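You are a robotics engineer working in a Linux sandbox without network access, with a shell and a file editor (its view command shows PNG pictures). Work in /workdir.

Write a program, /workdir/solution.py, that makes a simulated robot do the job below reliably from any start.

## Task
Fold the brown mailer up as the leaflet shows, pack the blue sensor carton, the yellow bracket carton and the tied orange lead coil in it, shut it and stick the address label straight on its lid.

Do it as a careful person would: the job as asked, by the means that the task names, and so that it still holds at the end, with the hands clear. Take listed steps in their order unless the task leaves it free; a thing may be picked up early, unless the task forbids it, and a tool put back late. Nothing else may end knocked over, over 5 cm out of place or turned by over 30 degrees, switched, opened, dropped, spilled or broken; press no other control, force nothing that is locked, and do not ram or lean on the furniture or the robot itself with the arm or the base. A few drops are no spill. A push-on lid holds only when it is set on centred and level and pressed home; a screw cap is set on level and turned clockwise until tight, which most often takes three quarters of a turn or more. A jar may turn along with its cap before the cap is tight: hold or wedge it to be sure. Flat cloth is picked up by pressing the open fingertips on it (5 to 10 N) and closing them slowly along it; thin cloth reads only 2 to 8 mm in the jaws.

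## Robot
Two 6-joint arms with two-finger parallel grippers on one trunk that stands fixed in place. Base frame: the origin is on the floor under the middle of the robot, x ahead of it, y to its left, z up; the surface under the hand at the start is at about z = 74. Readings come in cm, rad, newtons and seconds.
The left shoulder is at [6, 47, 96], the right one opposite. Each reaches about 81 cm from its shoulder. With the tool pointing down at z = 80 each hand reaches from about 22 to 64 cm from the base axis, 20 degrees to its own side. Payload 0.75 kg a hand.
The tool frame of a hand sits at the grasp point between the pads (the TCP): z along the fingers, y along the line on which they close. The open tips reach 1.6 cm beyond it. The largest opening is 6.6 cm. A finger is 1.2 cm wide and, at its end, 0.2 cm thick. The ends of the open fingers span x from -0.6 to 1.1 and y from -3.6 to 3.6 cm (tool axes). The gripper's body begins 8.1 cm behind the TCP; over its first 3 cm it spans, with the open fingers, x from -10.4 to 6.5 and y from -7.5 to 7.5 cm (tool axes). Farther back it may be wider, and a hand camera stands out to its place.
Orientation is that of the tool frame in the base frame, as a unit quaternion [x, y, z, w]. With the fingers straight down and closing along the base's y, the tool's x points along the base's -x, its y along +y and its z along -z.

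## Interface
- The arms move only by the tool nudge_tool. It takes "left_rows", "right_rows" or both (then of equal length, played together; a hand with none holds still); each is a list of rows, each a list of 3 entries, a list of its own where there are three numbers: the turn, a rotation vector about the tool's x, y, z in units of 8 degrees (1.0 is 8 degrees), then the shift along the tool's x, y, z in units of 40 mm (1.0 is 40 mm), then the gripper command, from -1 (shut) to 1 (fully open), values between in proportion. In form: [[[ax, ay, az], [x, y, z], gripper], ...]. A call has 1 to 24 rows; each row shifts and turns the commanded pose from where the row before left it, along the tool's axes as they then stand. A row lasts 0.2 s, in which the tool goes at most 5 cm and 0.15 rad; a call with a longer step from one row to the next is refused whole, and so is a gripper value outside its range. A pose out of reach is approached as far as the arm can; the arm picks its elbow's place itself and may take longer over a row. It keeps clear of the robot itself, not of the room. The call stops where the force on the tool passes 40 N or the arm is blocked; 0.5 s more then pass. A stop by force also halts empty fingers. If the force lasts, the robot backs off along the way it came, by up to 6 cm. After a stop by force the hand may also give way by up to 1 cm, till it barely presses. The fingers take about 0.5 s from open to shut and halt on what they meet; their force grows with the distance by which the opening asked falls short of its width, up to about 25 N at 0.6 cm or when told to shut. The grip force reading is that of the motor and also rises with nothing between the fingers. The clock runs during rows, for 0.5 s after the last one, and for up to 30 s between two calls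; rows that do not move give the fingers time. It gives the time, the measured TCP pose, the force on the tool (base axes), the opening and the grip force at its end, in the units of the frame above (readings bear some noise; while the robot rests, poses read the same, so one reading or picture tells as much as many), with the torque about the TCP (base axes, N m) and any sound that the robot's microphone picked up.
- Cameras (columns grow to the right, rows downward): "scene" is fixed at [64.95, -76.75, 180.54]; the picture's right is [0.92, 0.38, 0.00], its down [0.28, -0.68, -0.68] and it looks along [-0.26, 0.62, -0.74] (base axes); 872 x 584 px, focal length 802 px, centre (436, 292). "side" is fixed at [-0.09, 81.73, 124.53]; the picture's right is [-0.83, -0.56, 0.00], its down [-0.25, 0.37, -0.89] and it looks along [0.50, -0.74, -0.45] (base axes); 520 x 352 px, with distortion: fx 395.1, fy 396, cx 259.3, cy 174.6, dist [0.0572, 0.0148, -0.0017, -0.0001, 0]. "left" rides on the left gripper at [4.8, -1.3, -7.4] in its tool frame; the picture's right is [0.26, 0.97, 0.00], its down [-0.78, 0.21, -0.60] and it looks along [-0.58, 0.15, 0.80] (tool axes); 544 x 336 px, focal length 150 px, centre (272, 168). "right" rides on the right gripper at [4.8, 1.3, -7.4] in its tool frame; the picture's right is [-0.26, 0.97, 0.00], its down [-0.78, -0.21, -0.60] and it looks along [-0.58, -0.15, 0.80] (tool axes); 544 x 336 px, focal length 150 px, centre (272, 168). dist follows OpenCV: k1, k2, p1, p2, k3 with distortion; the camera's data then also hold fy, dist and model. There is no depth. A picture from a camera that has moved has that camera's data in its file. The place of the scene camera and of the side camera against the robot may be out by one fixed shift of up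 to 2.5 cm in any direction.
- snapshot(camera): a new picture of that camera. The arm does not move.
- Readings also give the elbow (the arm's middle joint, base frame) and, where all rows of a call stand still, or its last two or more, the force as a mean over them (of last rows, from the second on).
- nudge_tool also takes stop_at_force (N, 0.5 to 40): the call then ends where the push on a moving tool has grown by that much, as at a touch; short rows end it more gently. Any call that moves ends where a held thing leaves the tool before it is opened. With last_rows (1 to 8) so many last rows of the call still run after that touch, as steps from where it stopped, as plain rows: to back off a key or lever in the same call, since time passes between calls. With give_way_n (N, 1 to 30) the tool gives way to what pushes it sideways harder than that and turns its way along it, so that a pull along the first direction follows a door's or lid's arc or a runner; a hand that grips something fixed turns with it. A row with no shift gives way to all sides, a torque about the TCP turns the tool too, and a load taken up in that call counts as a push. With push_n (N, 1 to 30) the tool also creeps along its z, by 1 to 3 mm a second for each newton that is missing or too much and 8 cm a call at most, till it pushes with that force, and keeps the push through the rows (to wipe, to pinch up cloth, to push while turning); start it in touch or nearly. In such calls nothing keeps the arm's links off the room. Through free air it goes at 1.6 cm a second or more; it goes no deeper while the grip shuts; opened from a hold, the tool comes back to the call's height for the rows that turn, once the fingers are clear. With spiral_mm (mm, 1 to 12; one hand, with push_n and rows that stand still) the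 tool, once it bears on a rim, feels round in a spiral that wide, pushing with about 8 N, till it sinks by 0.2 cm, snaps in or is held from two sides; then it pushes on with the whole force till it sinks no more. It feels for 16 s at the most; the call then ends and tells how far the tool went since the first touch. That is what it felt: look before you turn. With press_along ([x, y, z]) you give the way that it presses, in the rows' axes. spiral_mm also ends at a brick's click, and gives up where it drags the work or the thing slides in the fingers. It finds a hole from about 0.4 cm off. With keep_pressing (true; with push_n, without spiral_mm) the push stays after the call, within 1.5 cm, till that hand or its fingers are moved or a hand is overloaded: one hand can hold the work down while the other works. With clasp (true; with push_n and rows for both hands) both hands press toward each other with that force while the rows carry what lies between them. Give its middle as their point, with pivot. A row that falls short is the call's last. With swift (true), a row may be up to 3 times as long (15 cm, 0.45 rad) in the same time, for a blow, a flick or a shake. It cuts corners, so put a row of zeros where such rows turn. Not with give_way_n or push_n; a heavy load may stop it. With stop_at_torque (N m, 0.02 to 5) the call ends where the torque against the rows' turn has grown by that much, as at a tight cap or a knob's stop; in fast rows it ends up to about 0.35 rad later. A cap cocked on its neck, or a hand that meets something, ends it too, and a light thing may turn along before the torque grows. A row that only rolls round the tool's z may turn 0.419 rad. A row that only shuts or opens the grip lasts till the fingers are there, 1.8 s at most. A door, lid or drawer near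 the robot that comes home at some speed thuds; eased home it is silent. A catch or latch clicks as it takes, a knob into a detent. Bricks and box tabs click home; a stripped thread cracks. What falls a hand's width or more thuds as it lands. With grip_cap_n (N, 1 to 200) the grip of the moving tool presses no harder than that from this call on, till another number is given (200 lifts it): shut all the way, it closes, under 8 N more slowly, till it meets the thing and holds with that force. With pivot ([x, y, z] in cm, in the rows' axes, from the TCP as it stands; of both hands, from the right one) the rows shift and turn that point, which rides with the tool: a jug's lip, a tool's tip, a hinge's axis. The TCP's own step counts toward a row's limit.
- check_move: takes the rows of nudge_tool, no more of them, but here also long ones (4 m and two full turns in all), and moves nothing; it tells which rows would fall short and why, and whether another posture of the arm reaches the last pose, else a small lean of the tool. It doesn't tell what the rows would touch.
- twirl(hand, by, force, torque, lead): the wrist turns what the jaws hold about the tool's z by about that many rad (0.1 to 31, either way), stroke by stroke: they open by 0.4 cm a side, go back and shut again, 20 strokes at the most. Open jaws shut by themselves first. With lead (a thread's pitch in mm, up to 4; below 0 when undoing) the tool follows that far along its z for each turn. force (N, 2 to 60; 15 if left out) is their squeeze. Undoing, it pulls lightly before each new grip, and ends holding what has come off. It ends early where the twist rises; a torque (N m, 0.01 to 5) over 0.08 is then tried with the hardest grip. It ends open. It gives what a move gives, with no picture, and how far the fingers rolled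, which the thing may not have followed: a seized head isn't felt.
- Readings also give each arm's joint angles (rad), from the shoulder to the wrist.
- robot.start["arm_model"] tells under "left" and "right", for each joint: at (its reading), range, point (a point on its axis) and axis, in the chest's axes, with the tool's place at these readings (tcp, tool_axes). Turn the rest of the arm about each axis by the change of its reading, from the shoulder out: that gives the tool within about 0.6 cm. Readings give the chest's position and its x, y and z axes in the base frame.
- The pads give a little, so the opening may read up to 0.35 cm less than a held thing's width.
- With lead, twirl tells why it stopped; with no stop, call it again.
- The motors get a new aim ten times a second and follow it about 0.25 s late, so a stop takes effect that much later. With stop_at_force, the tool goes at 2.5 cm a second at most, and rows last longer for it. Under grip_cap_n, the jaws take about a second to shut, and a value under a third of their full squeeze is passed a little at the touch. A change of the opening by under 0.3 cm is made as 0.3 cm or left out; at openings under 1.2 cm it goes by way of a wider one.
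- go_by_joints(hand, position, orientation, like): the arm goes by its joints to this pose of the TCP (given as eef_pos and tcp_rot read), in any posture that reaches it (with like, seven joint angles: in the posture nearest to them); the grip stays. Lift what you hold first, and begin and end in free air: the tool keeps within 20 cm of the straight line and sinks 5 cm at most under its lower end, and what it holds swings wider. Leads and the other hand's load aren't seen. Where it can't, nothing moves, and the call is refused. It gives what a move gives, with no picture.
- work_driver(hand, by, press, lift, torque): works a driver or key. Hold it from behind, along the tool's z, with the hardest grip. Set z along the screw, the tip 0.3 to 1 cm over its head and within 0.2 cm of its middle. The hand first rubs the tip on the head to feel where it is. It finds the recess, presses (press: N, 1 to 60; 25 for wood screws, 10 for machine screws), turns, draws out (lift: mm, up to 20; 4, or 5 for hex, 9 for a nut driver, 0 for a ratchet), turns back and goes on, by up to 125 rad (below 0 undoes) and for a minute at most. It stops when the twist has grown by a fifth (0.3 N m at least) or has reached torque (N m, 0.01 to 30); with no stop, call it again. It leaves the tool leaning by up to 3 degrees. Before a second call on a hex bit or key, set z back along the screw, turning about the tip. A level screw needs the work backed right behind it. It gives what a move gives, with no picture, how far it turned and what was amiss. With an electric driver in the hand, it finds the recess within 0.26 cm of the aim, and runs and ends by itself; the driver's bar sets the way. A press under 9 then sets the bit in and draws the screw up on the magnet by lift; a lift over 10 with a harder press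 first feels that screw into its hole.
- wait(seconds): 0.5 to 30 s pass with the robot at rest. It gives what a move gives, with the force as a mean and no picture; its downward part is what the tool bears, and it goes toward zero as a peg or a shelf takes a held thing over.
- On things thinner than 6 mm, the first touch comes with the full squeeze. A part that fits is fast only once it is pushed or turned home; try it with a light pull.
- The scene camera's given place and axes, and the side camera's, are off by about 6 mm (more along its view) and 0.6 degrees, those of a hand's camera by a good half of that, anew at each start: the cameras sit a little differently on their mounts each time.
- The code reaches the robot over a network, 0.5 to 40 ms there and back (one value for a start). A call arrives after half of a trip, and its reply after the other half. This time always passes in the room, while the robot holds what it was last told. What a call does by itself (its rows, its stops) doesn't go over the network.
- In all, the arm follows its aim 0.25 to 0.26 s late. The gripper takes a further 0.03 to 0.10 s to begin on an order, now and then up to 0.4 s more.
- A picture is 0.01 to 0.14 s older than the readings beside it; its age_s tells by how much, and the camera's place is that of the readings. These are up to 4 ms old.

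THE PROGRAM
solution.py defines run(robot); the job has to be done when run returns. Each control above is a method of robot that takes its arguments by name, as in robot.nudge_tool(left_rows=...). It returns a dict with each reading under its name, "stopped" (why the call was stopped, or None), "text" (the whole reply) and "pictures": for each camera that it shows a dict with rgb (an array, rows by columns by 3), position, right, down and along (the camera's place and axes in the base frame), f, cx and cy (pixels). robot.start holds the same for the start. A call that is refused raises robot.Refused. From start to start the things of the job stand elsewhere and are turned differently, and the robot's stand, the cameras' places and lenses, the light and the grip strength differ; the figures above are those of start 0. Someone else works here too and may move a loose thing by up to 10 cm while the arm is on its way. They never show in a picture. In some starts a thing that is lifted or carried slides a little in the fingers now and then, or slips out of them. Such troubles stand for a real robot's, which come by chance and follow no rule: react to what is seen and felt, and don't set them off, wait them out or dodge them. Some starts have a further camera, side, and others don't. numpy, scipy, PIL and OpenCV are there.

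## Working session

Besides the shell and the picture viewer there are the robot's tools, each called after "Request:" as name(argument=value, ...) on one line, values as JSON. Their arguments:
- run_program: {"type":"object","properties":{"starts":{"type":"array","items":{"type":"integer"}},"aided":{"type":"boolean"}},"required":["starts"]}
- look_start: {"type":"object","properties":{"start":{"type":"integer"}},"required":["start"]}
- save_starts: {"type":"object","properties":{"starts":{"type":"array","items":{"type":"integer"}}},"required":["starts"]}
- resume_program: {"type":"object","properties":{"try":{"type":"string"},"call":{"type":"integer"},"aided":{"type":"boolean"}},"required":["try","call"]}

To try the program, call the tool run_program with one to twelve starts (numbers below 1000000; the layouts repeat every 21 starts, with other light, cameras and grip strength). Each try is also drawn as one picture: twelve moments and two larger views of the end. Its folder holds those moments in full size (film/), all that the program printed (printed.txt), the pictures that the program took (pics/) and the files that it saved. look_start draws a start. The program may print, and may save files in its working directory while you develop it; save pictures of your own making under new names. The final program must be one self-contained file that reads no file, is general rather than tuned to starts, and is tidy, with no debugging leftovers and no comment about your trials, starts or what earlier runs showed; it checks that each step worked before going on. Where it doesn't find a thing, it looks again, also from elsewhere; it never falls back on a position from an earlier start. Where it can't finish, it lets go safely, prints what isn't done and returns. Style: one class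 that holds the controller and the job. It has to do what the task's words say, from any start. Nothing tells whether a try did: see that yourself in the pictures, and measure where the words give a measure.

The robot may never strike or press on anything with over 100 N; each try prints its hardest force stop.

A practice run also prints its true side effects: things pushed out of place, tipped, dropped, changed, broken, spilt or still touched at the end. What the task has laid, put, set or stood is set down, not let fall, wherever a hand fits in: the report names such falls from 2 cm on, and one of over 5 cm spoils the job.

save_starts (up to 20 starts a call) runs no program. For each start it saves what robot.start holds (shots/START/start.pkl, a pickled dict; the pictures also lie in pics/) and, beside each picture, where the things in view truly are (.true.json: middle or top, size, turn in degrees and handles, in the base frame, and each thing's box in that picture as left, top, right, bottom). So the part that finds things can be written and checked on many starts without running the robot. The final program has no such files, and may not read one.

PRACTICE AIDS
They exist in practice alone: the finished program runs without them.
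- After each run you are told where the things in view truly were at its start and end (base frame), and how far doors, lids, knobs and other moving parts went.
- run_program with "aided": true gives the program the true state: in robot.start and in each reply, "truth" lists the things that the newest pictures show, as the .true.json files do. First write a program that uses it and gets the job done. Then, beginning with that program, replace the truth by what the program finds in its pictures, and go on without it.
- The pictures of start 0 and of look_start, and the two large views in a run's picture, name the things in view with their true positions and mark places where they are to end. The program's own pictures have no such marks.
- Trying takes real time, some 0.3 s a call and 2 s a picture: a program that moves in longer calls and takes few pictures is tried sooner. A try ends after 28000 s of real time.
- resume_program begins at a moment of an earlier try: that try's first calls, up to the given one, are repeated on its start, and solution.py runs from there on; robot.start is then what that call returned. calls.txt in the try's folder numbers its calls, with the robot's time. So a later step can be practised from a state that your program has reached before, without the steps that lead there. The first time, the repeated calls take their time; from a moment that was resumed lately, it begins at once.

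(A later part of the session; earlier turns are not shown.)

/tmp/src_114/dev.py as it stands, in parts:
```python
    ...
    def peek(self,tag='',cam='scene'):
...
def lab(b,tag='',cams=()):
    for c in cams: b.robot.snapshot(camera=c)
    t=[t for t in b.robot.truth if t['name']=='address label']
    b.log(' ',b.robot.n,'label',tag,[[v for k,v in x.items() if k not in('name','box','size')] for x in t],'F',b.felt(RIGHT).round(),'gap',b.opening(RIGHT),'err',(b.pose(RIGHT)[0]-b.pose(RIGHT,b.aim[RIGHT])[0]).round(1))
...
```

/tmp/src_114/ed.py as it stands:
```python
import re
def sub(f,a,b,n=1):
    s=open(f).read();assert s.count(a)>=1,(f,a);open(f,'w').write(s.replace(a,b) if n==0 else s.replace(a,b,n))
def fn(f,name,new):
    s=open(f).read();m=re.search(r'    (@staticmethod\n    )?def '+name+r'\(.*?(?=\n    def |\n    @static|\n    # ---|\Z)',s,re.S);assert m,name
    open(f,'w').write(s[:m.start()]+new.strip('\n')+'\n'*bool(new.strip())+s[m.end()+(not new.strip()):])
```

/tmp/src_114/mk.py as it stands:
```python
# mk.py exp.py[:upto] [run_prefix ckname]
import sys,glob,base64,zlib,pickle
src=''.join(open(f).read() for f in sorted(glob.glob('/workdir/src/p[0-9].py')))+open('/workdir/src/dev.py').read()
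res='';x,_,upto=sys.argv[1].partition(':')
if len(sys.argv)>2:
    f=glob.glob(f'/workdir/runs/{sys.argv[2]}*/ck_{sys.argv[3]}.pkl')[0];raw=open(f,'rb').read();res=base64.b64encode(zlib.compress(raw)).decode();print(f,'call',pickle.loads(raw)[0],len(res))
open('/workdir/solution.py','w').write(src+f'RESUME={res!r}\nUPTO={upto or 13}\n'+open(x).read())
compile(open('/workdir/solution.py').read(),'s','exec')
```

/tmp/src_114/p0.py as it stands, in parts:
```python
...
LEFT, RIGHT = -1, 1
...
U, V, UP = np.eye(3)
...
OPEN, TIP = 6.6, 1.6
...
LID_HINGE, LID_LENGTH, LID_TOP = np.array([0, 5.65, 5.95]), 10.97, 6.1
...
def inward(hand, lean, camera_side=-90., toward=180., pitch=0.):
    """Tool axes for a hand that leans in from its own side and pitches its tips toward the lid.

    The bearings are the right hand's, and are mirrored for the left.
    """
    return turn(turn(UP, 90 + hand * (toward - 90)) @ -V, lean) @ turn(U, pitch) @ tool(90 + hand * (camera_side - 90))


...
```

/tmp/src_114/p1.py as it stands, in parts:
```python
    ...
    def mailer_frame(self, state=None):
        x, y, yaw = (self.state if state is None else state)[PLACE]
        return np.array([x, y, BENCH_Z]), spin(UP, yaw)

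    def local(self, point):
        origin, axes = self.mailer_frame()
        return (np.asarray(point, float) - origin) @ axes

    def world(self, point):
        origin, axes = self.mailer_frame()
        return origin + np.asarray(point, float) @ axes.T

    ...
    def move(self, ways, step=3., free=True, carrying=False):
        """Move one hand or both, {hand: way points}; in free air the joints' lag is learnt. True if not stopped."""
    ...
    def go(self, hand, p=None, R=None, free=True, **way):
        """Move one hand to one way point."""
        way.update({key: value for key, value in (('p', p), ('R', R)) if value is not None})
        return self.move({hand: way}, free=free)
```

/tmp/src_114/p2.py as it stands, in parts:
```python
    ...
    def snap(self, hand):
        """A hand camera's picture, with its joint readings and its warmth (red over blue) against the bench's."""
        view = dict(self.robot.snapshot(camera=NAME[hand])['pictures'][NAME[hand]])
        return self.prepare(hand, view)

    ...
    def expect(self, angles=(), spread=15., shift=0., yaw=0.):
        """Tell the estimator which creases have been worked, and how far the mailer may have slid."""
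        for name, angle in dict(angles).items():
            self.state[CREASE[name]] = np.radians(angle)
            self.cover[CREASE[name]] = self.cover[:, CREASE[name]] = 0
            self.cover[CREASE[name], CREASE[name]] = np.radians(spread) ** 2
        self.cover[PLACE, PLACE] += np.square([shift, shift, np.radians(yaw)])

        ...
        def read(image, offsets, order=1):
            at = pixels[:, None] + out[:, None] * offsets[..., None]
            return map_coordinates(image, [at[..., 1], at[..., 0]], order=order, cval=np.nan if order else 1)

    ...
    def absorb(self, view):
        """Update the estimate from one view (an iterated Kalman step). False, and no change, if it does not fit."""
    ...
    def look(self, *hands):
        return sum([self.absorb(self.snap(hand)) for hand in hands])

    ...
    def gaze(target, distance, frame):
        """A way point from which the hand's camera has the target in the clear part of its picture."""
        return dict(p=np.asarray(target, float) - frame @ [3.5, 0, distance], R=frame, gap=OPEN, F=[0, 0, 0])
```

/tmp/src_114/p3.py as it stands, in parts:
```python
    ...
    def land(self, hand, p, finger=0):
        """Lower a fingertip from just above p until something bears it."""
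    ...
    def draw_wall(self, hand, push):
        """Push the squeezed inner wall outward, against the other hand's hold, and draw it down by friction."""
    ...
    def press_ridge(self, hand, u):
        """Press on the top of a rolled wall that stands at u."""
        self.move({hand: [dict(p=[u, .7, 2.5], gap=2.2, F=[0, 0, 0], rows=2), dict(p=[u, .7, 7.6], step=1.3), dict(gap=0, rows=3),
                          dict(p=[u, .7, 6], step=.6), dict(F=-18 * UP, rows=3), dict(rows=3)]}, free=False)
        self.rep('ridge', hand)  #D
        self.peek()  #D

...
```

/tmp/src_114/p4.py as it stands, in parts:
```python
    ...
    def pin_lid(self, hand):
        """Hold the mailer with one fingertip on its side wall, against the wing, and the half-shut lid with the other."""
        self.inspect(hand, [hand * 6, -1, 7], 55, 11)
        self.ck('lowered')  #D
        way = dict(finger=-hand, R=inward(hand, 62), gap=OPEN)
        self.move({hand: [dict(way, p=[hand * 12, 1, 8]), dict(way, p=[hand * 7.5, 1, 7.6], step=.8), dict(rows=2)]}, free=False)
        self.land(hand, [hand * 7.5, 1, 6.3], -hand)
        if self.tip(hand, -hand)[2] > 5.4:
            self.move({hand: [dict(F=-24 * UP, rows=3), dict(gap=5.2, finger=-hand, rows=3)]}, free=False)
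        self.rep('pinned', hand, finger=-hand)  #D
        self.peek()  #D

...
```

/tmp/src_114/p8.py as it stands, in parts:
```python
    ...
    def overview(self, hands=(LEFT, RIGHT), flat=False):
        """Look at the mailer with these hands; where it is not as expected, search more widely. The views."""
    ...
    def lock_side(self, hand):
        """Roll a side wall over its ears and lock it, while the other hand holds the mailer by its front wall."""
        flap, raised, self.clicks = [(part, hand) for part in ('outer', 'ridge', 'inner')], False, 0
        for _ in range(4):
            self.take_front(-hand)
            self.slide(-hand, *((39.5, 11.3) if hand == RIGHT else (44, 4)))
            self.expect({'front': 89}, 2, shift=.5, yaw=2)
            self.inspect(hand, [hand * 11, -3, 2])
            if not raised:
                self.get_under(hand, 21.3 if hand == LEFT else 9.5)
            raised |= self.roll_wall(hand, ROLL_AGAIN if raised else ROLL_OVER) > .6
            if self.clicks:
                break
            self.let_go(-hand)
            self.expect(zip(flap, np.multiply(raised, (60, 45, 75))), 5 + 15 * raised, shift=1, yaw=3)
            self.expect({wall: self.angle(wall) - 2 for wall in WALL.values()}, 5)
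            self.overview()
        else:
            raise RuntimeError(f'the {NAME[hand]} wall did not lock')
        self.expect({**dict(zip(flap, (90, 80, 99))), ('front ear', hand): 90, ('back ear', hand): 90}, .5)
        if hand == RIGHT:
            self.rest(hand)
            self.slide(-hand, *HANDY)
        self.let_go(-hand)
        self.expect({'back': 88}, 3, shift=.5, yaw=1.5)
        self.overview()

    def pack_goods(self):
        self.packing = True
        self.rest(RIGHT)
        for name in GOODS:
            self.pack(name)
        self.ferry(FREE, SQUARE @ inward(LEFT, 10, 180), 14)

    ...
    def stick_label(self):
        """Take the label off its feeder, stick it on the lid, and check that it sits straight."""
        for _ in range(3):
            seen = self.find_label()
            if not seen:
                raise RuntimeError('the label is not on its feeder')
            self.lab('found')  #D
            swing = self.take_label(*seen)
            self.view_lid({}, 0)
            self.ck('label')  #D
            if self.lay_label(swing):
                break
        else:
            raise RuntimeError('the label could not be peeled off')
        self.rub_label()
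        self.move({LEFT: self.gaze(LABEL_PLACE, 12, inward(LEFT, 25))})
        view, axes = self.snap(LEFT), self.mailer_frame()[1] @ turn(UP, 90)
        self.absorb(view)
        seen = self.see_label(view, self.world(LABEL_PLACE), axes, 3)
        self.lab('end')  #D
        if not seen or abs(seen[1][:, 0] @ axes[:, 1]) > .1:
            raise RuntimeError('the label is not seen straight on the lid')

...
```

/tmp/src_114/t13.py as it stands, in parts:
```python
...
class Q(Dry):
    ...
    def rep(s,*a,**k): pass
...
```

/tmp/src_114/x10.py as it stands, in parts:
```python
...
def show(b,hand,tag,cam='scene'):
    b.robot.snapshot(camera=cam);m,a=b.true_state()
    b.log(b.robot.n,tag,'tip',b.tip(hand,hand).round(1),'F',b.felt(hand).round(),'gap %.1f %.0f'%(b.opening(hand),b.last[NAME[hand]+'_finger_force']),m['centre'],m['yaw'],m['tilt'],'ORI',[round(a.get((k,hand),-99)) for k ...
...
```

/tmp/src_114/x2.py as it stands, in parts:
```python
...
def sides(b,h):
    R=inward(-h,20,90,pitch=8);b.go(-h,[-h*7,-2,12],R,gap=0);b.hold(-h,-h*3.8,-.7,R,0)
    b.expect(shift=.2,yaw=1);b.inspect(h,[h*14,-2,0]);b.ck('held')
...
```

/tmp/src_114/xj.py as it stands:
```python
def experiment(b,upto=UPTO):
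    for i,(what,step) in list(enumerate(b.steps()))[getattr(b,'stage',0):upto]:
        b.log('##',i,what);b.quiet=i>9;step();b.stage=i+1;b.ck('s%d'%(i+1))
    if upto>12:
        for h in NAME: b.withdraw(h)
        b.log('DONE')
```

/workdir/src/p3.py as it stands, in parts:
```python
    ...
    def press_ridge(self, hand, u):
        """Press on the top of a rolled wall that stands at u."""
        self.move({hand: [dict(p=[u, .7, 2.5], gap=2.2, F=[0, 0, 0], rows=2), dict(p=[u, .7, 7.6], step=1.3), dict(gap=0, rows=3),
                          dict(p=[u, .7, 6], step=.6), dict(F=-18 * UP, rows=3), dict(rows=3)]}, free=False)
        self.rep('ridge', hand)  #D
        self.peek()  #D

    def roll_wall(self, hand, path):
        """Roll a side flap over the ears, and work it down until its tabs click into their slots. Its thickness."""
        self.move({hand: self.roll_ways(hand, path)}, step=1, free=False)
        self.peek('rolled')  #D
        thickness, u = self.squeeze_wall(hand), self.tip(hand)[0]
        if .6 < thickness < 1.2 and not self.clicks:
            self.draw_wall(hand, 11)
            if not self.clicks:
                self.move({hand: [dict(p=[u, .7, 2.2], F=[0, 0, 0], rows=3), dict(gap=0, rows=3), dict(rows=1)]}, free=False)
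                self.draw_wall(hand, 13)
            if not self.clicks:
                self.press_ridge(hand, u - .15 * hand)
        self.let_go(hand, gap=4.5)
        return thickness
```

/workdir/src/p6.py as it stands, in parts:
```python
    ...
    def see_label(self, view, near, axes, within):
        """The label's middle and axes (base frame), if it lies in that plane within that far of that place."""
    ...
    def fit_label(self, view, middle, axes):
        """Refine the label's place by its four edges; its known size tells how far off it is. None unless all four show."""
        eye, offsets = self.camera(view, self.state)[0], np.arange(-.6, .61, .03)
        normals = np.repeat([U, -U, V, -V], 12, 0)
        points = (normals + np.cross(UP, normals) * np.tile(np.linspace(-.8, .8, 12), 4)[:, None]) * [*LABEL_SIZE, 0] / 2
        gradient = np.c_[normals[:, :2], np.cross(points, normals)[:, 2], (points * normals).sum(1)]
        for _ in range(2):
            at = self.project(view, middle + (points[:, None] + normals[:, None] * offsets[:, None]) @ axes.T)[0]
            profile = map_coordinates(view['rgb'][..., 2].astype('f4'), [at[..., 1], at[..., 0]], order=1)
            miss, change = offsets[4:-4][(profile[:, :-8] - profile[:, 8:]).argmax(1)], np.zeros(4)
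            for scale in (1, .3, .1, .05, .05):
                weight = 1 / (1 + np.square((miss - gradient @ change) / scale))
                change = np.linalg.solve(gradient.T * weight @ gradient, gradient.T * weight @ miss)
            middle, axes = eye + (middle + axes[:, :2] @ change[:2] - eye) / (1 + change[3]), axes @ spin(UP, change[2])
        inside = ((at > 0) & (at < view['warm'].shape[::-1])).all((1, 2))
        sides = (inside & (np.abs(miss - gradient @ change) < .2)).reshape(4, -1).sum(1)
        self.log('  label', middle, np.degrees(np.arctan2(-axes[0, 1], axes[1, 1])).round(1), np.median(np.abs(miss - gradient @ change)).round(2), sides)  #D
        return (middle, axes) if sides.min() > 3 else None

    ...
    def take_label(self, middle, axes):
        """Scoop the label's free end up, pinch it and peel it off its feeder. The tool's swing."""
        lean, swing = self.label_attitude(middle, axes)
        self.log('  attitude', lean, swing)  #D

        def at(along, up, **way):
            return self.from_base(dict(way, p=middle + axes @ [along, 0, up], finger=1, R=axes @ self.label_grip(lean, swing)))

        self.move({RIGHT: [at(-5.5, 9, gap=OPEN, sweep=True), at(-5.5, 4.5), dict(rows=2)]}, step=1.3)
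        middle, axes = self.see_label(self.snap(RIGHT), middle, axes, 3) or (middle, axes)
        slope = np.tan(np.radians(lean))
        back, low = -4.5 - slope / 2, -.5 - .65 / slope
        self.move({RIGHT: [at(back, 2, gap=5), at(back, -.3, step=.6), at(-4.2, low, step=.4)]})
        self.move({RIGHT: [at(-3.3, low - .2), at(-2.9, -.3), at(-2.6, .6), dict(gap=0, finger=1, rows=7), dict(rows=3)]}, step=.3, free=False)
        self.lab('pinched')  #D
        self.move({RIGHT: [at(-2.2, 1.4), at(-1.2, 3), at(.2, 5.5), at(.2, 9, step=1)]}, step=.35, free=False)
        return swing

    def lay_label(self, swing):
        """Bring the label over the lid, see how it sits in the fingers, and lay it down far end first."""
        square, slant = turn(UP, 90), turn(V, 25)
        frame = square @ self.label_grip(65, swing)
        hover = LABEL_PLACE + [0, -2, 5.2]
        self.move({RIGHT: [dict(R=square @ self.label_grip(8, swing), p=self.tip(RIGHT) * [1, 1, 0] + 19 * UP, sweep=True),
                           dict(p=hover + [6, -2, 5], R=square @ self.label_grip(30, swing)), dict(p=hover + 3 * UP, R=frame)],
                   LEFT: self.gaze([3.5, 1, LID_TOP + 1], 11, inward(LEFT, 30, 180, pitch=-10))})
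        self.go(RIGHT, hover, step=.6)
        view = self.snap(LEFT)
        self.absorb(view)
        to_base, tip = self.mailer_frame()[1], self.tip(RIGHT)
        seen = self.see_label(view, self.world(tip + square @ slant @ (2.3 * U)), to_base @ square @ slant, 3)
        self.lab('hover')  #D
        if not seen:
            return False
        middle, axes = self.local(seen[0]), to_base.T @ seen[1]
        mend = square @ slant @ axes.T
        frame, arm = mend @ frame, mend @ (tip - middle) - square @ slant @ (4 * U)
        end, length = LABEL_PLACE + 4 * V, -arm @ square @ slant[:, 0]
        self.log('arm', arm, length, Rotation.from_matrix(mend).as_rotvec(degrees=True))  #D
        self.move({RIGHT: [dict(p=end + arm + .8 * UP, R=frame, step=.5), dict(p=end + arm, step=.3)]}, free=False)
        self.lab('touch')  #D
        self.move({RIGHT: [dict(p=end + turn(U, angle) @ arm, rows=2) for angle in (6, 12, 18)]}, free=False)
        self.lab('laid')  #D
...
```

```bash
cd /workdir/src; cat > /tmp/e1.py <<'E'
exec(open('/workdir/src/ed.py').read())
sub('p6.py','None unless all four show.','None if fewer than three show.')
sub('p6.py','if sides.min() > 3 else None','if np.sort(sides)[1] > 4 else None')
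sub('p6.py','''peel it off its feeder. The tool's swing."""''','''peel it off its feeder. The tool's swing, or None if it was stopped."""''')
sub('p6.py','''        self.move({RIGHT: [at(back, 2, gap=5), at(back, -.3, step=.6), at(-4.2, low, step=.4)]})
''','''        if not self.move({RIGHT: [at(back, 2, gap=5), at(back, -.3, step=.6), at(-4.2, low, step=.4)]}):
            self.move({RIGHT: [at(back, 0), at(back, 9)]}, step=1, free=False)
            return None
''')
sub('p6.py','''        view = self.snap(LEFT)
        self.absorb(view)
        to_base, tip = self.mailer_frame()[1], self.tip(RIGHT)
        seen = self.see_label(view, self.world(tip + square @ slant @ (2.3 * U)), to_base @ square @ slant, 3)
        self.lab('hover')  #D
        if not seen:
            return False
''','''        for distance, lean in ((13, 15), (12, 42), (0, 0)):
            view = self.snap(LEFT)
            self.absorb(view)
            to_base, tip = self.mailer_frame()[1], self.tip(RIGHT)
            seen = self.see_label(view, self.world(tip + square @ slant @ (2.3 * U)), to_base @ square @ slant, 3)
            self.lab('hover')  #D
            if seen:
                break
            if not distance:
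                return False
            self.move({LEFT: self.gaze([3.5, 2, LID_TOP + 1], distance, inward(LEFT, lean, 180, pitch=-15))})
''')
sub('p8.py','''            swing = self.take_label(*seen)
''','''            swing = self.take_label(*seen)
            if swing is None:
                continue
''')
E
python3 /tmp/e1.py; sed -n '/def lay_label/,/def rub/p' p6.py | head -32; cat p7.py
```

```text
    def lay_label(self, swing):
        """Bring the label over the lid, see how it sits in the fingers, and lay it down far end first."""
        square, slant = turn(UP, 90), turn(V, 25)
        frame = square @ self.label_grip(65, swing)
        hover = LABEL_PLACE + [0, -2, 5.2]
        self.move({RIGHT: [dict(R=square @ self.label_grip(8, swing), p=self.tip(RIGHT) * [1, 1, 0] + 19 * UP, sweep=True),
                           dict(p=hover + [6, -2, 5], R=square @ self.label_grip(30, swing)), dict(p=hover + 3 * UP, R=frame)],
                   LEFT: self.gaze([3.5, 1, LID_TOP + 1], 11, inward(LEFT, 30, 180, pitch=-10))})
        self.go(RIGHT, hover, step=.6)
        for distance, lean in ((13, 15), (12, 42), (0, 0)):
            view = self.snap(LEFT)
            self.absorb(view)
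            to_base, tip = self.mailer_frame()[1], self.tip(RIGHT)
            seen = self.see_label(view, self.world(tip + square @ slant @ (2.3 * U)), to_base @ square @ slant, 3)
            self.lab('hover')  #D
            if seen:
                break
            if not distance:
                return False
            self.move({LEFT: self.gaze([3.5, 2, LID_TOP + 1], distance, inward(LEFT, lean, 180, pitch=-15))})
        middle, axes = self.local(seen[0]), to_base.T @ seen[1]
        mend = square @ slant @ axes.T
        frame, arm = mend @ frame, mend @ (tip - middle) - square @ slant @ (4 * U)
        end, length = LABEL_PLACE + 4 * V, -arm @ square @ slant[:, 0]
        self.log('arm', arm, length, Rotation.from_matrix(mend).as_rotvec(degrees=True))  #D
        self.move({RIGHT: [dict(p=end + arm + .8 * UP, R=frame, step=.5), dict(p=end + arm, step=.3)]}, free=False)
        self.lab('touch')  #D
        self.move({RIGHT: [dict(p=end + turn(U, angle) @ arm, rows=2) for angle in (6, 12, 18)]}, free=False)
        self.lab('laid')  #D
        self.move({LEFT: [dict(p=LABEL_PLACE + [0, 2.8, 3], R=inward(LEFT, 35, 0), gap=0), dict(p=LABEL_PLACE + [0, 2.8, .6], step=.6)]})
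        self.land(LEFT, LABEL_PLACE + 2.8 * V)
        self.go(LEFT, F=-10 * UP, rows=3, free=False)

    # ------------------------------------------------------------------ goods

    def find_goods(self, *names):
        """Look over the bench from one place after another, first where these things were last, until they are found."""
        missing = list(names)
        last = [np.clip(self.goods[name][0][:2] + [0, ahead], (34, 8), (50, 64)) for name in names if name in self.goods for ahead in (6, 14)]
        self.ferry(FREE, tool(90), 10)
        self.go(LEFT, self.local(FREE + 24 * UP), gap=OPEN)
        for x, y in last + [(46, 36), (46, 46), (51, 30), (46, 58), (34, 50), (40, 16), (36, 0)]:
            self.move({LEFT: self.from_base(self.gaze([x, y, BENCH_Z], 24, tool(90)))}, step=4)
            self.views.append(self.snap(LEFT))
            seen = {name: self.see_goods(self.views[-1], name) for name in missing}
            self.goods.update({name: pose for name, pose in seen.items() if pose})
            missing = [name for name in missing if not seen[name]]
            self.told(*names)  #D
            if not missing:
                return
        raise RuntimeError(f'the {missing[0]} is nowhere to be seen')

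    def within_reach(self, tip, frame):
        """Whether the left hand can come down on a point in that attitude (base frame), clear of the trunk."""
        for up in (9, 0):
            q = self.solve(LEFT, self.local(tip + up * UP - TIP * frame[:, 2]), self.mailer_frame()[1].T @ frame)
            if q is None or q[1] > 1.15 or q[2] < .45 or q[4] < .3 or abs(q[5]) > 2.65:
                return False
        point, axes = forward(LEFT, q)[:2]
        return all((point + axes @ part)[0] > BASE_FRONT + margin for part, margin in HAND_BULK)

    def choose_grip(self, name, any_grip):
        """How best to take a thing: its own axes, and the tool's in them. None if it is out of reach."""
        (middle, axes), (length, width, _), options = self.goods[name], GOODS[name][0], []
        attitudes = [(14, 0)] + [(pitch, lean) for lean in (0, -12, 12, -20, 20) for pitch in (0, 14, 28, -14, -28)] * any_grip
        for way_round in range(0, 360, 180 if length > width else 20):
            for pitch, lean in attitudes:
                own, grip = axes @ turn(UP, way_round), inward(LEFT, lean, 90, pitch=pitch)
                if self.within_reach(middle + own @ GOODS[name][1][0], own @ grip):
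                    options.append((np.linalg.norm(middle - 14 * own @ grip[:, 0] - FREE) + abs(pitch - 14) / 4 + abs(lean), own, grip))
        return min(options, key=lambda option: option[0])[1:] if options else None

    def ferry(self, p, frame, height, carrying=False):
        """Take the left hand across the bench to that height above p (base frame), turning it where there is room."""
        def inland(point, attitude, part):
            middle = point + part * (FREE - point)
            roll = np.clip(wrap(bearing(attitude[:, 0]) - bearing(SHOULDER[LEFT] - point)), -2.3, 2.3)
            upright = tool(np.degrees(bearing(SHOULDER[LEFT] - middle) + roll))
            return dict(p=middle, R=attitude if self.within_reach(middle, attitude) else upright)

        self.settle(LEFT)
        start, end = self.world(self.tip(LEFT)), np.array(p, float)
        ways = [dict(p=start), inland(start, self.mailer_frame()[1] @ self.pose(LEFT)[1], .6), inland(end, frame, .5), dict(p=end, R=frame)]
        first = min(height, 5) if start[2] < BENCH_Z + 3 else height
        for way, level in zip(ways, (first, first, height, height)):
            way['p'][2] = BENCH_Z + level
        self.move({LEFT: [self.from_base(way) for way in ways]}, step=2.5, carrying=carrying)

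    def descend(self, points):
        """Lower the left hand through these points, making up for its lag, until it is held up. How high it stays."""
        point, frame = self.pose(LEFT, self.aim[LEFT])
        correction, miss = np.zeros(3), point + TIP * frame[:, 2] - self.tip(LEFT)
        for point in points:
            correction = np.clip(correction + .7 * miss, [-1.2, -1.2, -.3], 1.2)
            free = self.move({LEFT: dict(p=point + correction, step=.7, rows=2)}, free=False, carrying=True)
            miss = point - self.tip(LEFT)
            self.rep('lower', LEFT)  #D
            if not free or miss[2] < -1.2 or self.felt(LEFT)[2] > 8:
                self.go(LEFT, point + correction + max(-miss[2], .3) * UP, free=False)
                break
        return self.tip(LEFT)[2] - points[-1][2]

    def room(self, name, point):
        """How far a point (base frame) lies from the goods other than that one."""
        return min(np.linalg.norm(np.maximum(np.abs((point - middle) @ axes)[:2] - np.divide(GOODS[other][0][1::-1], 2), 0))
                   for other, (middle, axes) in self.goods.items() if other != name)

    def shove(self, name, goal, frame):
        """Drag a carton by its top, or the coil by its hole, to that place with the closed fingertips (base frame)."""
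        (middle, axes), (length, width, height) = self.goods[name], GOODS[name][0]
        top, way = self.local(middle) + height / 2 * UP, (goal - middle) @ self.mailer_frame()[1]
        self.ferry(middle, frame, 9)
        self.move({LEFT: [dict(p=top + 5 * UP, gap=0), dict(p=top + .7 * UP, step=1)]})
        if length > width:
            self.land(LEFT, top)
            self.move({LEFT: [dict(F=-5 * UP, rows=2), dict(p=self.tip(LEFT) + way, step=.5)]}, free=False)
        else:
            self.move({LEFT: [dict(p=top - .8 * UP), dict(p=top - .8 * UP + way + .8 * unit(way))]}, step=.5, free=False)
        self.rise(LEFT)
        self.log('shoved', name, middle, goal)  #D
        self.goods[name] = goal, axes

    def make_room(self, name):
        """Shove a thing to where it is farther from the others and easier to reach."""
        middle = self.goods[name][0]
        goal = max((middle + 5 * turn(UP, angle) @ U for angle in range(0, 360, 20)),
                   key=lambda end: min(self.room(name, end), 8) - np.linalg.norm(end - FREE) / 5)
        out = np.degrees(bearing(middle - SHOULDER[LEFT]))
        for lean in (0, -15, 15, -30, 30, 45, -45, 55):
            if self.within_reach(middle, tool(out + 180, lean, out)):
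                return self.shove(name, goal, tool(out + 180, lean, out))
        raise RuntimeError(f'the {name} is out of reach')

    def pick(self, name, any_grip):
        """Take a thing after a close look at it. The tool's axes in its own, or None if the jaws are empty."""
        (length, width, _), (point, gap, _), _ = GOODS[name]
        for _ in range(7):
            choice, expected = self.choose_grip(name, any_grip), self.goods[name][0]
            if not choice:
                if any_grip:
                    self.make_room(name)
                return None
            planned, grip = choice
            self.ferry(expected + planned @ point, planned @ grip, 9)
            self.go(LEFT, self.tip(LEFT) * [1, 1, 0] + 5 * UP, gap=OPEN, step=1)
            seen = self.see_goods(self.snap(LEFT), name)
            if not seen:
                return None
            middle, axes = self.goods[name] = seen
            own = planned if length == width else axes @ turn(UP, 180 * (axes[:, 0] @ planned[:, 0] < 0))
            self.told(name)  #D
            if np.linalg.norm(middle - expected) > 1.2 or own[:, 0] @ planned[:, 0] < .95:
                continue
            spot = self.local(middle + own @ point) * [1, 1, 0]
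            if min(self.room(name, middle + own @ (point + side * gap / 2 * U)) for side in NAME) > 1.1:
                self.go(LEFT, spot + 3 * UP, self.mailer_frame()[1].T @ own @ grip, gap=gap, step=.7)
                if self.descend([spot + 1.1 * UP, spot + .5 * UP]) < .8:
                    self.move({LEFT: [dict(gap=0, rows=5), dict(rows=2)]}, free=False)
                    self.rep('gripped', LEFT)  #D
                    if self.opening(LEFT) > .4:
                        return grip
                    self.let_go(LEFT, gap, 9)
                    continue
            self.make_room(name)
        return None

    def set_down(self, spot, slide=0.):
        """Lower the carried thing to a spot; just above it, it goes that far left. How high it is held up."""
        above = self.tip(LEFT)[2] - spot[2]
        ways = [(slide, 0, up) for up in (6.5, 5, 4, 2.6, 1.6, .6) if up < above] + [(0, 0, .6)] * 2 * (slide > 0)
        return self.descend(spot + np.array(ways + [.1 * UP])) if self.opening(LEFT) > .3 else 0

    def release(self, name):
        """Let a thing go, and see where it lies."""
        self.peek('', 'left');self.told(name)  #D
        tip, frame = self.tip(LEFT), self.pose(LEFT)[1]
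        self.move({LEFT: [dict(gap=GOODS[name][1][2], rows=4), dict(rows=1), dict(p=tip - 3 * frame[:, 2], step=1)]}, free=False)
        self.go(LEFT, (tip - 8 * frame[:, 2]) * [1, 1, 0] + 9 * UP, gap=OPEN)
        view = self.snap(LEFT)
        if np.abs(tip[:2]).max() < 9:
            self.expect(shift=.5, yaw=1.5)
            self.absorb(view)
        seen = self.see_goods(view, name)
        if seen:
            self.goods[name] = seen
            self.told(name)  #D
        else:
            self.find_goods(name)

    def park(self, name):
        """Move a thing to a clear spot on the left of the bench."""
        bench, card, white = self.plan(self.views)
        clear = cv2.distanceTransform(self.cleaned(bench > card + white, 7, cv2.MORPH_CLOSE).astype('u1'), cv2.DIST_L2, 3) * CELL
        for other, (middle, _) in self.goods.items():
            clear = np.minimum(clear, np.linalg.norm(PLAN - middle, axis=2) - 4 + 99 * (other == name))
        x, y = PLAN[..., 0], PLAN[..., 1]
        merit = 10 * np.minimum(clear, 6.5) - np.abs(x - np.clip(self.goods[name][0][0], 39, 50)) / 2 - y - 999 * ((y < 48) | (y > 66) | (np.abs(x - 44) > 11))
        grip = self.pick(name, True)
        if grip is None:
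            return self.find_goods(name)
        choices = ((spot + own @ GOODS[name][1][0], own @ grip) for spot in PLAN.reshape(-1, 3)[np.argsort(-merit.ravel())]
                   for own in (turn(UP, angle) for angle in (-20, -50, 10, -80)))
        spot, frame = next(choice for choice in choices if self.within_reach(*choice))
        self.ferry(spot, frame, 4.5, True)
        self.set_down(self.local(spot) + .5 * UP)
        self.release(name)

    def stow(self, name, spot, slide, frame):
        """Carry a thing over the mailer, see how it sits in the jaws, and set it down with the fingertips at that spot."""
        for attempt in range(3):
            self.ferry(self.world(spot + slide * U), self.mailer_frame()[1] @ frame, 9.5, True)
            if self.opening(LEFT) < .3:
                return
            self.expect(shift=.4, yaw=1.5)
            view = self.snap(LEFT)
            if self.absorb(view) or attempt:
                tip = self.tip(LEFT)
                held = self.see_goods(view, name, tip[2] - .5)
                astray = self.local(held[0]) + GOODS[name][1][0] - tip if held else np.zeros(3)
                self.log('   astray', astray)  #D
                goal = spot - np.clip(astray, -3, 3) * [1, 1, 0]
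                short = self.set_down(goal, slide)
                if 1.1 < short < 3.5:
                    self.go(LEFT, goal + [slide + .8, 0, short + .8], step=.5)
                    short = self.set_down(goal + .8 * U, slide)
                if short < 3.5:
                    return
            self.ferry(FREE, self.mailer_frame()[1] @ frame, 9.5, True)
            self.overview([RIGHT])
            self.rest(RIGHT)
        raise RuntimeError(f'the {name} could not be lowered into the mailer')

    def pack(self, name):
        """Put a thing in its place in the mailer, clear of the side walls, where the lid's wings go."""
        (length, width, _), (point, *_), (u, v, slide, lean) = GOODS[name]
        for _ in range(7):
            middle, axes = self.local(self.goods[name][0]), self.mailer_frame()[1].T @ self.goods[name][1]
            if abs(middle[0]) < 8.5 and abs(middle[1]) < 5:
                excess = abs(middle[0]) + (np.abs(axes[0, :2]) @ [width, length] if length > width else width) / 2 - 7.9
                if excess > 0:
                    goal = self.world(middle - np.sign(middle[0]) * (excess + .7) * U)
                    self.shove(name, goal, self.mailer_frame()[1] @ inward(LEFT, 0, 90, pitch=20))
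                return
            if not self.choose_grip(name, False):
                self.park(name)
            elif self.pick(name, False) is None:
                self.find_goods(name)
            else:
                self.stow(name, [u, v, CARD + .5 - lean / 40] + point, slide, inward(LEFT, lean, 90, pitch=14))
                self.release(name)
        raise RuntimeError(f'the {name} did not get into the mailer')
```

```bash
cd /workdir/src; cat > /tmp/e1.py <<'E'
exec(open('/workdir/src/ed.py').read())
s=open('p6.py').read()
a=s.index('        for distance, lean in ((13, 15)');b=s.index('        mend = square')
s=s[:a]+'''        seen = self.see_held_label(square @ slant)
        self.lab('hover')  #D
        if not seen:
            return False
        (middle, axes), tip = seen, self.tip(RIGHT)
'''+s[b:]
s=s.replace('''dict(p=hover + 3 * UP, R=frame)],
                   LEFT: self.gaze([3.5, 1, LID_TOP + 1], 11, inward(LEFT, 30, 180, pitch=-10))})''','''dict(p=hover + 3 * UP, R=frame)]})''')
s=s.replace('''    def lay_label(self''','''    def see_held_label(self, attitude):
        """The middle and axes of the label that the right hand holds over the lid in about that attitude, or None."""
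        for distance, lean in ((11, 30), (13, 18), (12, 42)):
            self.move({LEFT: self.gaze([3.5, 1, LID_TOP + 1], distance, inward(LEFT, lean, 180, pitch=-10))})
            view = self.snap(LEFT)
            self.absorb(view)
            to_base = self.mailer_frame()[1]
            seen = self.see_label(view, self.world(self.tip(RIGHT) + attitude @ (2.3 * U)), to_base @ attitude, 3)
            if seen:
                return self.local(seen[0]), to_base.T @ seen[1]
        return None

    def lay_label(self''')
open('p6.py','w').write(s)
sub('p3.py','''        if .6 < thickness < 1.2 and not self.clicks:
            self.draw_wall(hand, 11)
''','''        if .6 < thickness < 1.2:
            if not self.clicks:
                self.draw_wall(hand, 11)
''')
sub('p3.py','''            if not self.clicks:
                self.press_ridge(hand, u - .15 * hand)
''','''            self.press_ridge(hand, u - .15 * hand)
''')
sub('p3.py','dict(F=-18 * UP, rows=3), dict(rows=3)','dict(F=-22 * UP, rows=3), dict(rows=4)')
sub('p8.py','zip(flap, (90, 80, 99))','zip(flap, (90, 90, 90))')
E
python3 /tmp/e1.py; python3 mk.py xj.py; python3 t13.py "[0,15]" 12-12 | cut -c1-250;python3 mk.py xj.py:9 114_start56 s7
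```

```text
move:40<take_label:1204<stick_label:1717 {'r rail block': -0.3, 'r finger block': -1.4}
move:40<take_label:1207<stick_label:1717 {'r rail block': -0.8, 'r finger block': -1.6}
move:40<take_label:1209<stick_label:1717 {'r rail block': -0.5, 'r finger block': 0.4}
move:40<lay_label:1245<stick_label:1722 {'l finger lid': -0.1}
move:40<go:391<land:22 {'l finger lid': -0.3}
move:40<rise:659<lay_label:1255 {'l finger lid': -0.3}
move:40<rise:659<rub_label:1266 {'l finger lid': 0.2}
0 21.0 62 o[42 48] drag drag drag b[40  8] y[41  3] o[38 -2] (55, 0)
move:40<take_label:1204<stick_label:1717 {'r finger block': -1.6}
move:40<take_label:1207<stick_label:1717 {'r finger block': -1.8}
move:40<take_label:1209<stick_label:1717 {'r finger block': 0.4}
move:40<lay_label:1245<stick_label:1722 {'l finger lid': -0.1}
move:40<go:391<land:22 {'l finger lid': -0.3}
move:40<rise:659<lay_label:1255 {'l finger lid': -0.3}
move:40<rise:659<rub_label:1266 {'l finger lid': 0.2}
15 18.5 59 b[33 48] y[54 48] drag b[40  8] y[41  3] o[38 -2] (46, 0)
/workdir/runs/114_start56/ck_s7.pkl call 209 28760
```

Request:
resume_program(try="114_start56", call=209, aided=true)

```text
start 56: the program ran to its end; ended at 528 s after 78 calls; force stops 2, the hardest at 40 N; side effects: none; picture: runs/115_start56/film.png
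truly, at the start (base frame, cm): brown mailer middle [36.5, 6.1, 74.1], turned -99.0 degrees; blue sensor carton middle [53.2, 41.8, 74.9], turned -97.0 degrees; brown mailer inside top [36.9, 6.0, 74.3], turned -99.0 degrees; yellow bracket carton middle [58.0, 26.7, 74.9], turned -71.0 degrees; tied orange lead coil middle [40.7, 35.4, 74.8], turned -57.0 degrees; address label middle [42.0, -38.3, 81.5], turned -86.0 degrees; brown mailer left inner wall middle [39.4, 24.5, 74.1], turned to 0.0 degrees (shut 90.0, open 0.0); brown mailer left wall top middle [38.9, 21.4, 74.1], turned to 0.0 degrees (shut 90.0, open 0.0); brown mailer right front ear middle [26.5, -4.0, 74.1], turned to -0.0 degrees (shut 90.0, open 0.0); brown mailer right outer wall middle [34.7, -6.0, 74.1], turned to -0.0 degrees (shut 90.0, open 0.0); brown mailer right wall top middle [34.2, -9.2, 74.1], turned to 0.0 degrees (shut 90.0, open 0.0); brown mailer left outer wall middle [38.4, 18.2, 74.1], turned to -0.0 degrees (shut 90.0, open 0.0); brown mailer front wall middle [28.1, 7.4, 74.1], turned to 0.0 degrees (shut 90.0, open 0.0); brown mailer right inner wall middle [33.7, -12.4, 74.1], turned to 0.0 degrees (shut 90.0, open 0.0); brown mailer left front ear middle [30.0, 18.7, 74.1], turned to -0.0 degrees (shut 90.0, open 0.0); brown mailer right back ear middle [43.1, -6.6, 74.1], turned to 0.0 degrees (shut 90.0, open 0.0)
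truly, at the end (base frame, cm): brown mailer middle [38.4, 6.7, 74.1], turned -94.0 degrees; blue sensor carton middle [53.2, 41.8, 74.9], turned -97.0 degrees; brown mailer inside top [38.8, 6.7, 74.3], turned -94.0 degrees; yellow bracket carton middle [50.5, 52.3, 74.9], turned 71.0 degrees; tied orange lead coil middle [41.0, 48.1, 74.8], turned 85.0 degrees; address label middle [42.0, -38.3, 81.5], turned -86.0 degrees; brown mailer left lid wing middle [44.8, 16.6, 85.5], turned to 0.0 degrees (shut 90.0, open 0.0); brown mailer left wall top middle [39.0, 15.7, 80.0], turned to 85.3 degrees (shut 90.0, open 0.0); brown mailer left outer wall middle [39.0, 16.0, 77.1], turned to 89.5 degrees (shut 90.0, open 0.0); brown mailer left inner wall middle [38.9, 15.3, 77.2], turned to 94.0 degrees (shut 90.0, open 0.0); brown mailer left front ear middle [35.8, 15.9, 76.9], turned to 89.5 degrees (shut 90.0, open 0.0); brown mailer left back ear middle [42.1, 15.5, 76.9], turned to 89.5 degrees (shut 90.0, open 0.0); brown mailer right lid wing middle [43.5, -4.0, 85.5], turned to 0.1 degrees (shut 90.0, open 0.0); brown mailer lid middle [44.2, 6.3, 85.4], turned to -0.4 degrees (shut 90.0, open 0.0); brown mailer tuck flap middle [44.3, 6.3, 93.5], turned to -0.0 degrees (shut 90.0, open 0.0); brown mailer right wall top middle [37.8, -2.3, 80.0], turned to 84.8 degrees (shut 90.0, open 0.0)
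truly, parts that move: brown mailer left inner wall turns from 90 (shut) to 0 (open) degrees: 0 at the start, 0 to 110.6 on the way, 94 at the end; brown mailer left wall top turns from 90 (shut) to 0 (open) degrees: 0 at the start, -0.5 to 98.2 on the way, 85.3 at the end; brown mailer right front ear turns from 90 (shut) to 0 (open) degrees: -0 at the start, -27.6 to 152.5 on the way, 89.5 at the end; brown mailer right outer wall turns from 90 (shut) to 0 (open) degrees: -0 at the start, -3.4 to 90.4 on the way, 89.5 at the end; brown mailer right wall top turns from 90 (shut) to 0 (open) degrees: 0 at the start, -0.2 to 99.1 on the way, 84.8 at the end; brown mailer left outer wall turns from 90 (shut) to 0 (open) degrees: -0 at the start, -0.3 to 90.4 on the way, 89.5 at the end; brown mailer front wall turns from 90 (shut) to 0 (open) degrees: 0 at the start, 0 to 89.8 on the way, 89.3 at the end; brown mailer right inner wall turns from 90 (shut) to 0 (open) degrees: 0 at the start, 0 to 109.5 on the way, 94.5 at the end
```

```bash
cd /workdir; cat runs/115*/log.txt | cut -c1-250
```

```text
## 7 lock the left wall
  212 t=402 front pinch r tip [ 5.  -6.5  3.4] err [ 0.  -0.1  0. ] F [-6.  3. 12.] gap 0.21 22.6
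 look pic44 l ok 205 0.50 [ 43.3   4.  -91.1] err [ 0.8  0.5 -0.1] front=87(88) back=87(86) fearL=91 bearL=86 fearR=84(88) bearR=84(83)
 #220 pic45 under TRUE [42.4, 3.3] -92.0 tilt 10 front=81 back=86 bearL=84 fearR=88 bearR=83 outerR=3
 #224 pic46 rolled TRUE [42.6, 3.1] -92.0  front=87 back=86 fearL=89 bearL=89 outerL=89 ridgeL=98 innerL=59 fearR=88 bearR=83
  225 t=422 squeezed l tip [-8.4  0.5  1.8] err [ 0.3 -0.2 -0.1] F [-4. -4.  2.] gap 0.87 23.1
 #226 pic47  TRUE [42.5, 3.3] -92.0  front=87 fearL=90 bearL=90 outerL=90 ridgeL=69 innerL=111 fearR=88 bearR=83
  227 t=425 drawn l tip [-9.   0.6  1.4] err [-0.3  0.1  0.5] F [14. -6.  8.] gap 1.77 7.1
 #228 pic48  TRUE [42.3, 3.5] -91.0  front=87 fearL=90 bearL=90 outerL=90 ridgeL=77 innerL=104 fearR=88 bearR=83
   SOUND 231 ['click, click']
  231 t=436 drawn l tip [-9.3  1.4  1.7] err [-0.4  0.3  0.7] F [16. -5.  9.] gap 1.86 8.0
 #232 pic49  TRUE [42.2, 3.6] -90.0  front=87 fearL=90 bearL=90 outerL=90 ridgeL=80 innerL=100 fearR=88 bearR=83
  234 t=442 ridge l tip [-8.   0.5  5.5] err [ 0.3 -0.2 -0.5] F [ 5.  4. 16.] gap 0.0 17.3
 #235 pic50  TRUE [42.0, 3.6] -90.0  front=88 fearL=90 bearL=90 outerL=90 ridgeL=83 innerL=96 fearR=88 bearR=83
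 look pic52 l ok 238 0.50 [ 41.3   5.  -88.7] err [0.8 0.5 0.3] front=88 back=89 fearL=90(90) bearL=90(90) outerL=90(90) ridgeL=90(83) innerL=90(96) fearR=83 bearR=86(83)
 look pic52 r ok 287 0.50 [ 41.2   5.  -88.8] err [0.7 0.5 0.2] front=88 back=89 fearL=90(90) bearL=90(90) outerL=90(90) ridgeL=90(83) innerL=90(96) fearR=84 bearR=86(83)
== ck s8 242 t=452
## 8 lock the right wall
  245 t=460 front pinch l tip [-5.  -5.8  3.2] err [-0.1 -0.1 -0.1] F [-2. -0.  8.] gap 0.21 23.3
 look pic53 r ok 283 0.50 [ 39.1  11.3 -89.4] err [0.3 0.7 0.6] front=88(90) back=89(88) fearL=90(90) bearL=90(90) outerL=90(90) ridgeL=90(83) innerL=90(96) fearR=85 bearR=86
 #253 pic54 under TRUE [38.9, 10.7] -89.0 tilt 9 front=90 back=88 fearL=90 bearL=90 outerL=90 ridgeL=83 innerL=96
 #257 pic55 rolled TRUE [39.0, 10.8] -88.0  front=88 fearL=90 outerL=90 ridgeL=83 innerL=96 fearR=90 bearR=90 outerR=90 ridgeR=99 innerR=50
  258 t=481 squeezed r tip [8.8 0.6 2.1] err [ 0.1 -0.1  0.2] F [12. -7.  6.] gap 0.9 11.7
 #259 pic56  TRUE [39.1, 10.8] -88.0  front=88 fearL=90 outerL=90 ridgeL=83 innerL=96 fearR=90 bearR=90 outerR=90 ridgeR=70 innerR=110
  260 t=484 drawn r tip [9.6 0.5 1.4] err [ 0.5 -0.   0.4] F [-14.  -3.   7.] gap 1.74 5.3
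 #261 pic57  TRUE [38.7, 10.4] -90.0  front=88 fearL=90 outerL=90 ridgeL=83 innerL=96 fearR=90 bearR=90 outerR=90 ridgeR=77 innerR=103
   SOUND 264 ['click, click']
  264 t=495 drawn r tip [10.2  0.9  1.3] err [ 0.8 -0.   0.4] F [-11.  -6.   8.] gap 1.8 7.0
 #265 pic58  TRUE [38.7, 10.0] -92.0  front=88 fearL=90 outerL=90 ridgeL=83 innerL=96 fearR=90 bearR=90 outerR=90 ridgeR=80 innerR=100
  267 t=502 ridge r tip [8.5 0.2 4.8] err [-0.1 -0.5 -1.2] F [-4.  4. 14.] gap 0.0 18.1
 #268 pic59  TRUE [38.2, 10.1] -91.0  front=89 fearL=90 outerL=90 ridgeL=83 innerL=96 fearR=90 bearR=90 outerR=90 ridgeR=84 innerR=95
!!! 270 stopped in row 5 (right hand): the force on the tool passed its limit at 40 N (the readings are from after the stop) (hand on the other arm); the commanded pose is now the measured one {}
!!! 272 stopped in row 6 (right hand): the force on the tool passed its limit at 40 N (the readings are from after the stop) (hand on the other arm); the commanded pose is now the measured one {}
!!! 275 None {-1: 'row 5 (row 5: the arm would meet the other arm; short by 0.5 cm and 0.0 rad)'}
!!! 276 None {-1: 'row 1 (row 1: the arm would meet the other arm; short by 2.2 cm and 0.035 rad)'}
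!!! 277 None {-1: 'row 1 (row 1: the arm would meet the other arm; short by 3.0 cm and 0.052 rad)'}
!!! 278 None {-1: 'row 1 (row 1: the arm would meet the other arm; short by 3.4 cm and 0.052 rad)'}
!!! 279 None {-1: 'row 1 (row 1: the arm would meet the other arm; short by 3.8 cm and 0.035 rad)'}
!!! 280 None {-1: 'row 1 (row 1: the arm would meet the other arm; short by 3.5 cm and 0.035 rad)'}
!!! 281 None {-1: 'row 1 (row 1: the arm would meet the other arm; short by 3.3 cm and 0.035 rad)'}
!!! 283 stopped in row 6 (left hand): the arm was blocked (hand on the other arm); the commanded pose is now the measured one {}
   took over 1 None [-0.49 -0.55 -2.32]
 look pic61 l ok 332 0.50 [ 38.9   6.8 -93.5] err [0.5 0.1 0.5] front=88 back=89 fearL=90(90) bearL=90(90) outerL=90(90) ridgeL=90(85) innerL=90(94) fearR=90 bearR=90 outerR=90 ridgeR=90(85) innerR=90
 look pic61 r ok 334 0.50 [ 38.9   7.1 -93.4] err [0.5 0.4 0.6] front=88 back=89 fearL=90(90) bearL=90(90) outerL=90(90) ridgeL=90(85) innerL=90(94) fearR=90 bearR=90 outerR=90 ridgeR=90(85) innerR=90
== ck s9 287 t=528
end t=528 calls 287
```

```bash
cd /workdir/src; cp /tmp/src_114/p3.py p3.py; cat > /tmp/e1.py <<'E'
exec(open('/workdir/src/ed.py').read())
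s=open('p3.py').read()
s+='''
    def bear_on_wall(self, hand):
        """Lay one finger flat across the top of a locked side wall, and press it down. True if it met the wall."""
        way = dict(finger=-hand, R=inward(hand, 62), gap=OPEN)
        self.move({hand: [dict(way, p=[hand * 12, 1, 8]), dict(way, p=[hand * 7.5, 1, 7.6], step=.8), dict(rows=2)]}, free=False)
        self.land(hand, [hand * 7.5, 1, 6.3], -hand)
        return self.tip(hand, -hand)[2] > 5.4 and self.go(hand, F=-24 * UP, rows=3, free=False)
'''
open('p3.py','w').write(s)
s=open('p4.py').read()
a=s.index("        way = dict(finger=-hand, R=inward(hand, 62)");b=s.index("        self.rep('pinned'")
s=s[:a]+'''        if self.bear_on_wall(hand):
            self.go(hand, gap=5.2, finger=-hand, rows=3, free=False)
'''+s[b:]
open('p4.py','w').write(s)
sub('p8.py','zip(flap, (90, 90, 90))','zip(flap, (90, 80, 99))')
sub('p8.py','''        self.expect({'back': 88}, 3, shift=.5, yaw=1.5)
        self.overview()
''','''        self.expect({'back': 88}, 3, shift=.5, yaw=1.5)
        self.overview()
        self.bear_on_wall(hand)
        self.rep('borne', hand, finger=-hand)  #D
        self.peek()  #D
        self.move({hand: [dict(rows=3), dict(p=self.tip(hand) + 1.5 * UP, F=[0, 0, 0], rows=4), dict(p=[hand * 14, 0, 13], R=inward(hand, 40))]})
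        self.expect(zip(flap, (90, 93, 87)), .5, shift=.4, yaw=1)
        self.look(hand)
''')
E
python3 /tmp/e1.py; python3 mk.py xj.py; python3 t13.py "[0]" 7-8 | cut -c1-250;python3 mk.py xj.py:9 114_start56 s7
```

```text
move:40<roll_wall:901<roll_wall:29 {'l limit5': 0.5}
move:40<rise:659<let_go:844 {'l finger front': 0.4}
move:40<go:391<land:22 {'l finger outerL': -0.1, 'l finger ridgeL': -0.2, 'l finger innerL': 0.0}
move:40<lock_side:1655<<lambda>:1750 {'l finger outerL': -0.1, 'l finger ridgeL': -0.2, 'l finger innerL': 0.0}
move:40<slide:839<lock_side:1631 {'l rail lid': -0.1}
move:40<get_under:861<lock_side:1635 {'r rail block': 0.3}
move:40<roll_wall:901<roll_wall:29 {'r d405 tuck': 0.5}
move:40<rise:659<let_go:844 {'r finger front': 0.4}
move:40<go:391<land:22 {'r finger outerR': 0.1, 'r finger ridgeR': -0.1, 'r finger innerR': -0.1}
move:40<lock_side:1655<<lambda>:1750 {'r finger outerR': 0.1, 'r finger ridgeR': -0.1, 'r finger innerR': -0.1}
0 21.0 62 o[42 48] drag drag drag b[40  8] y[41  3] o[38 -2] (55, 0)
/workdir/runs/114_start56/ck_s7.pkl call 209 28760
```

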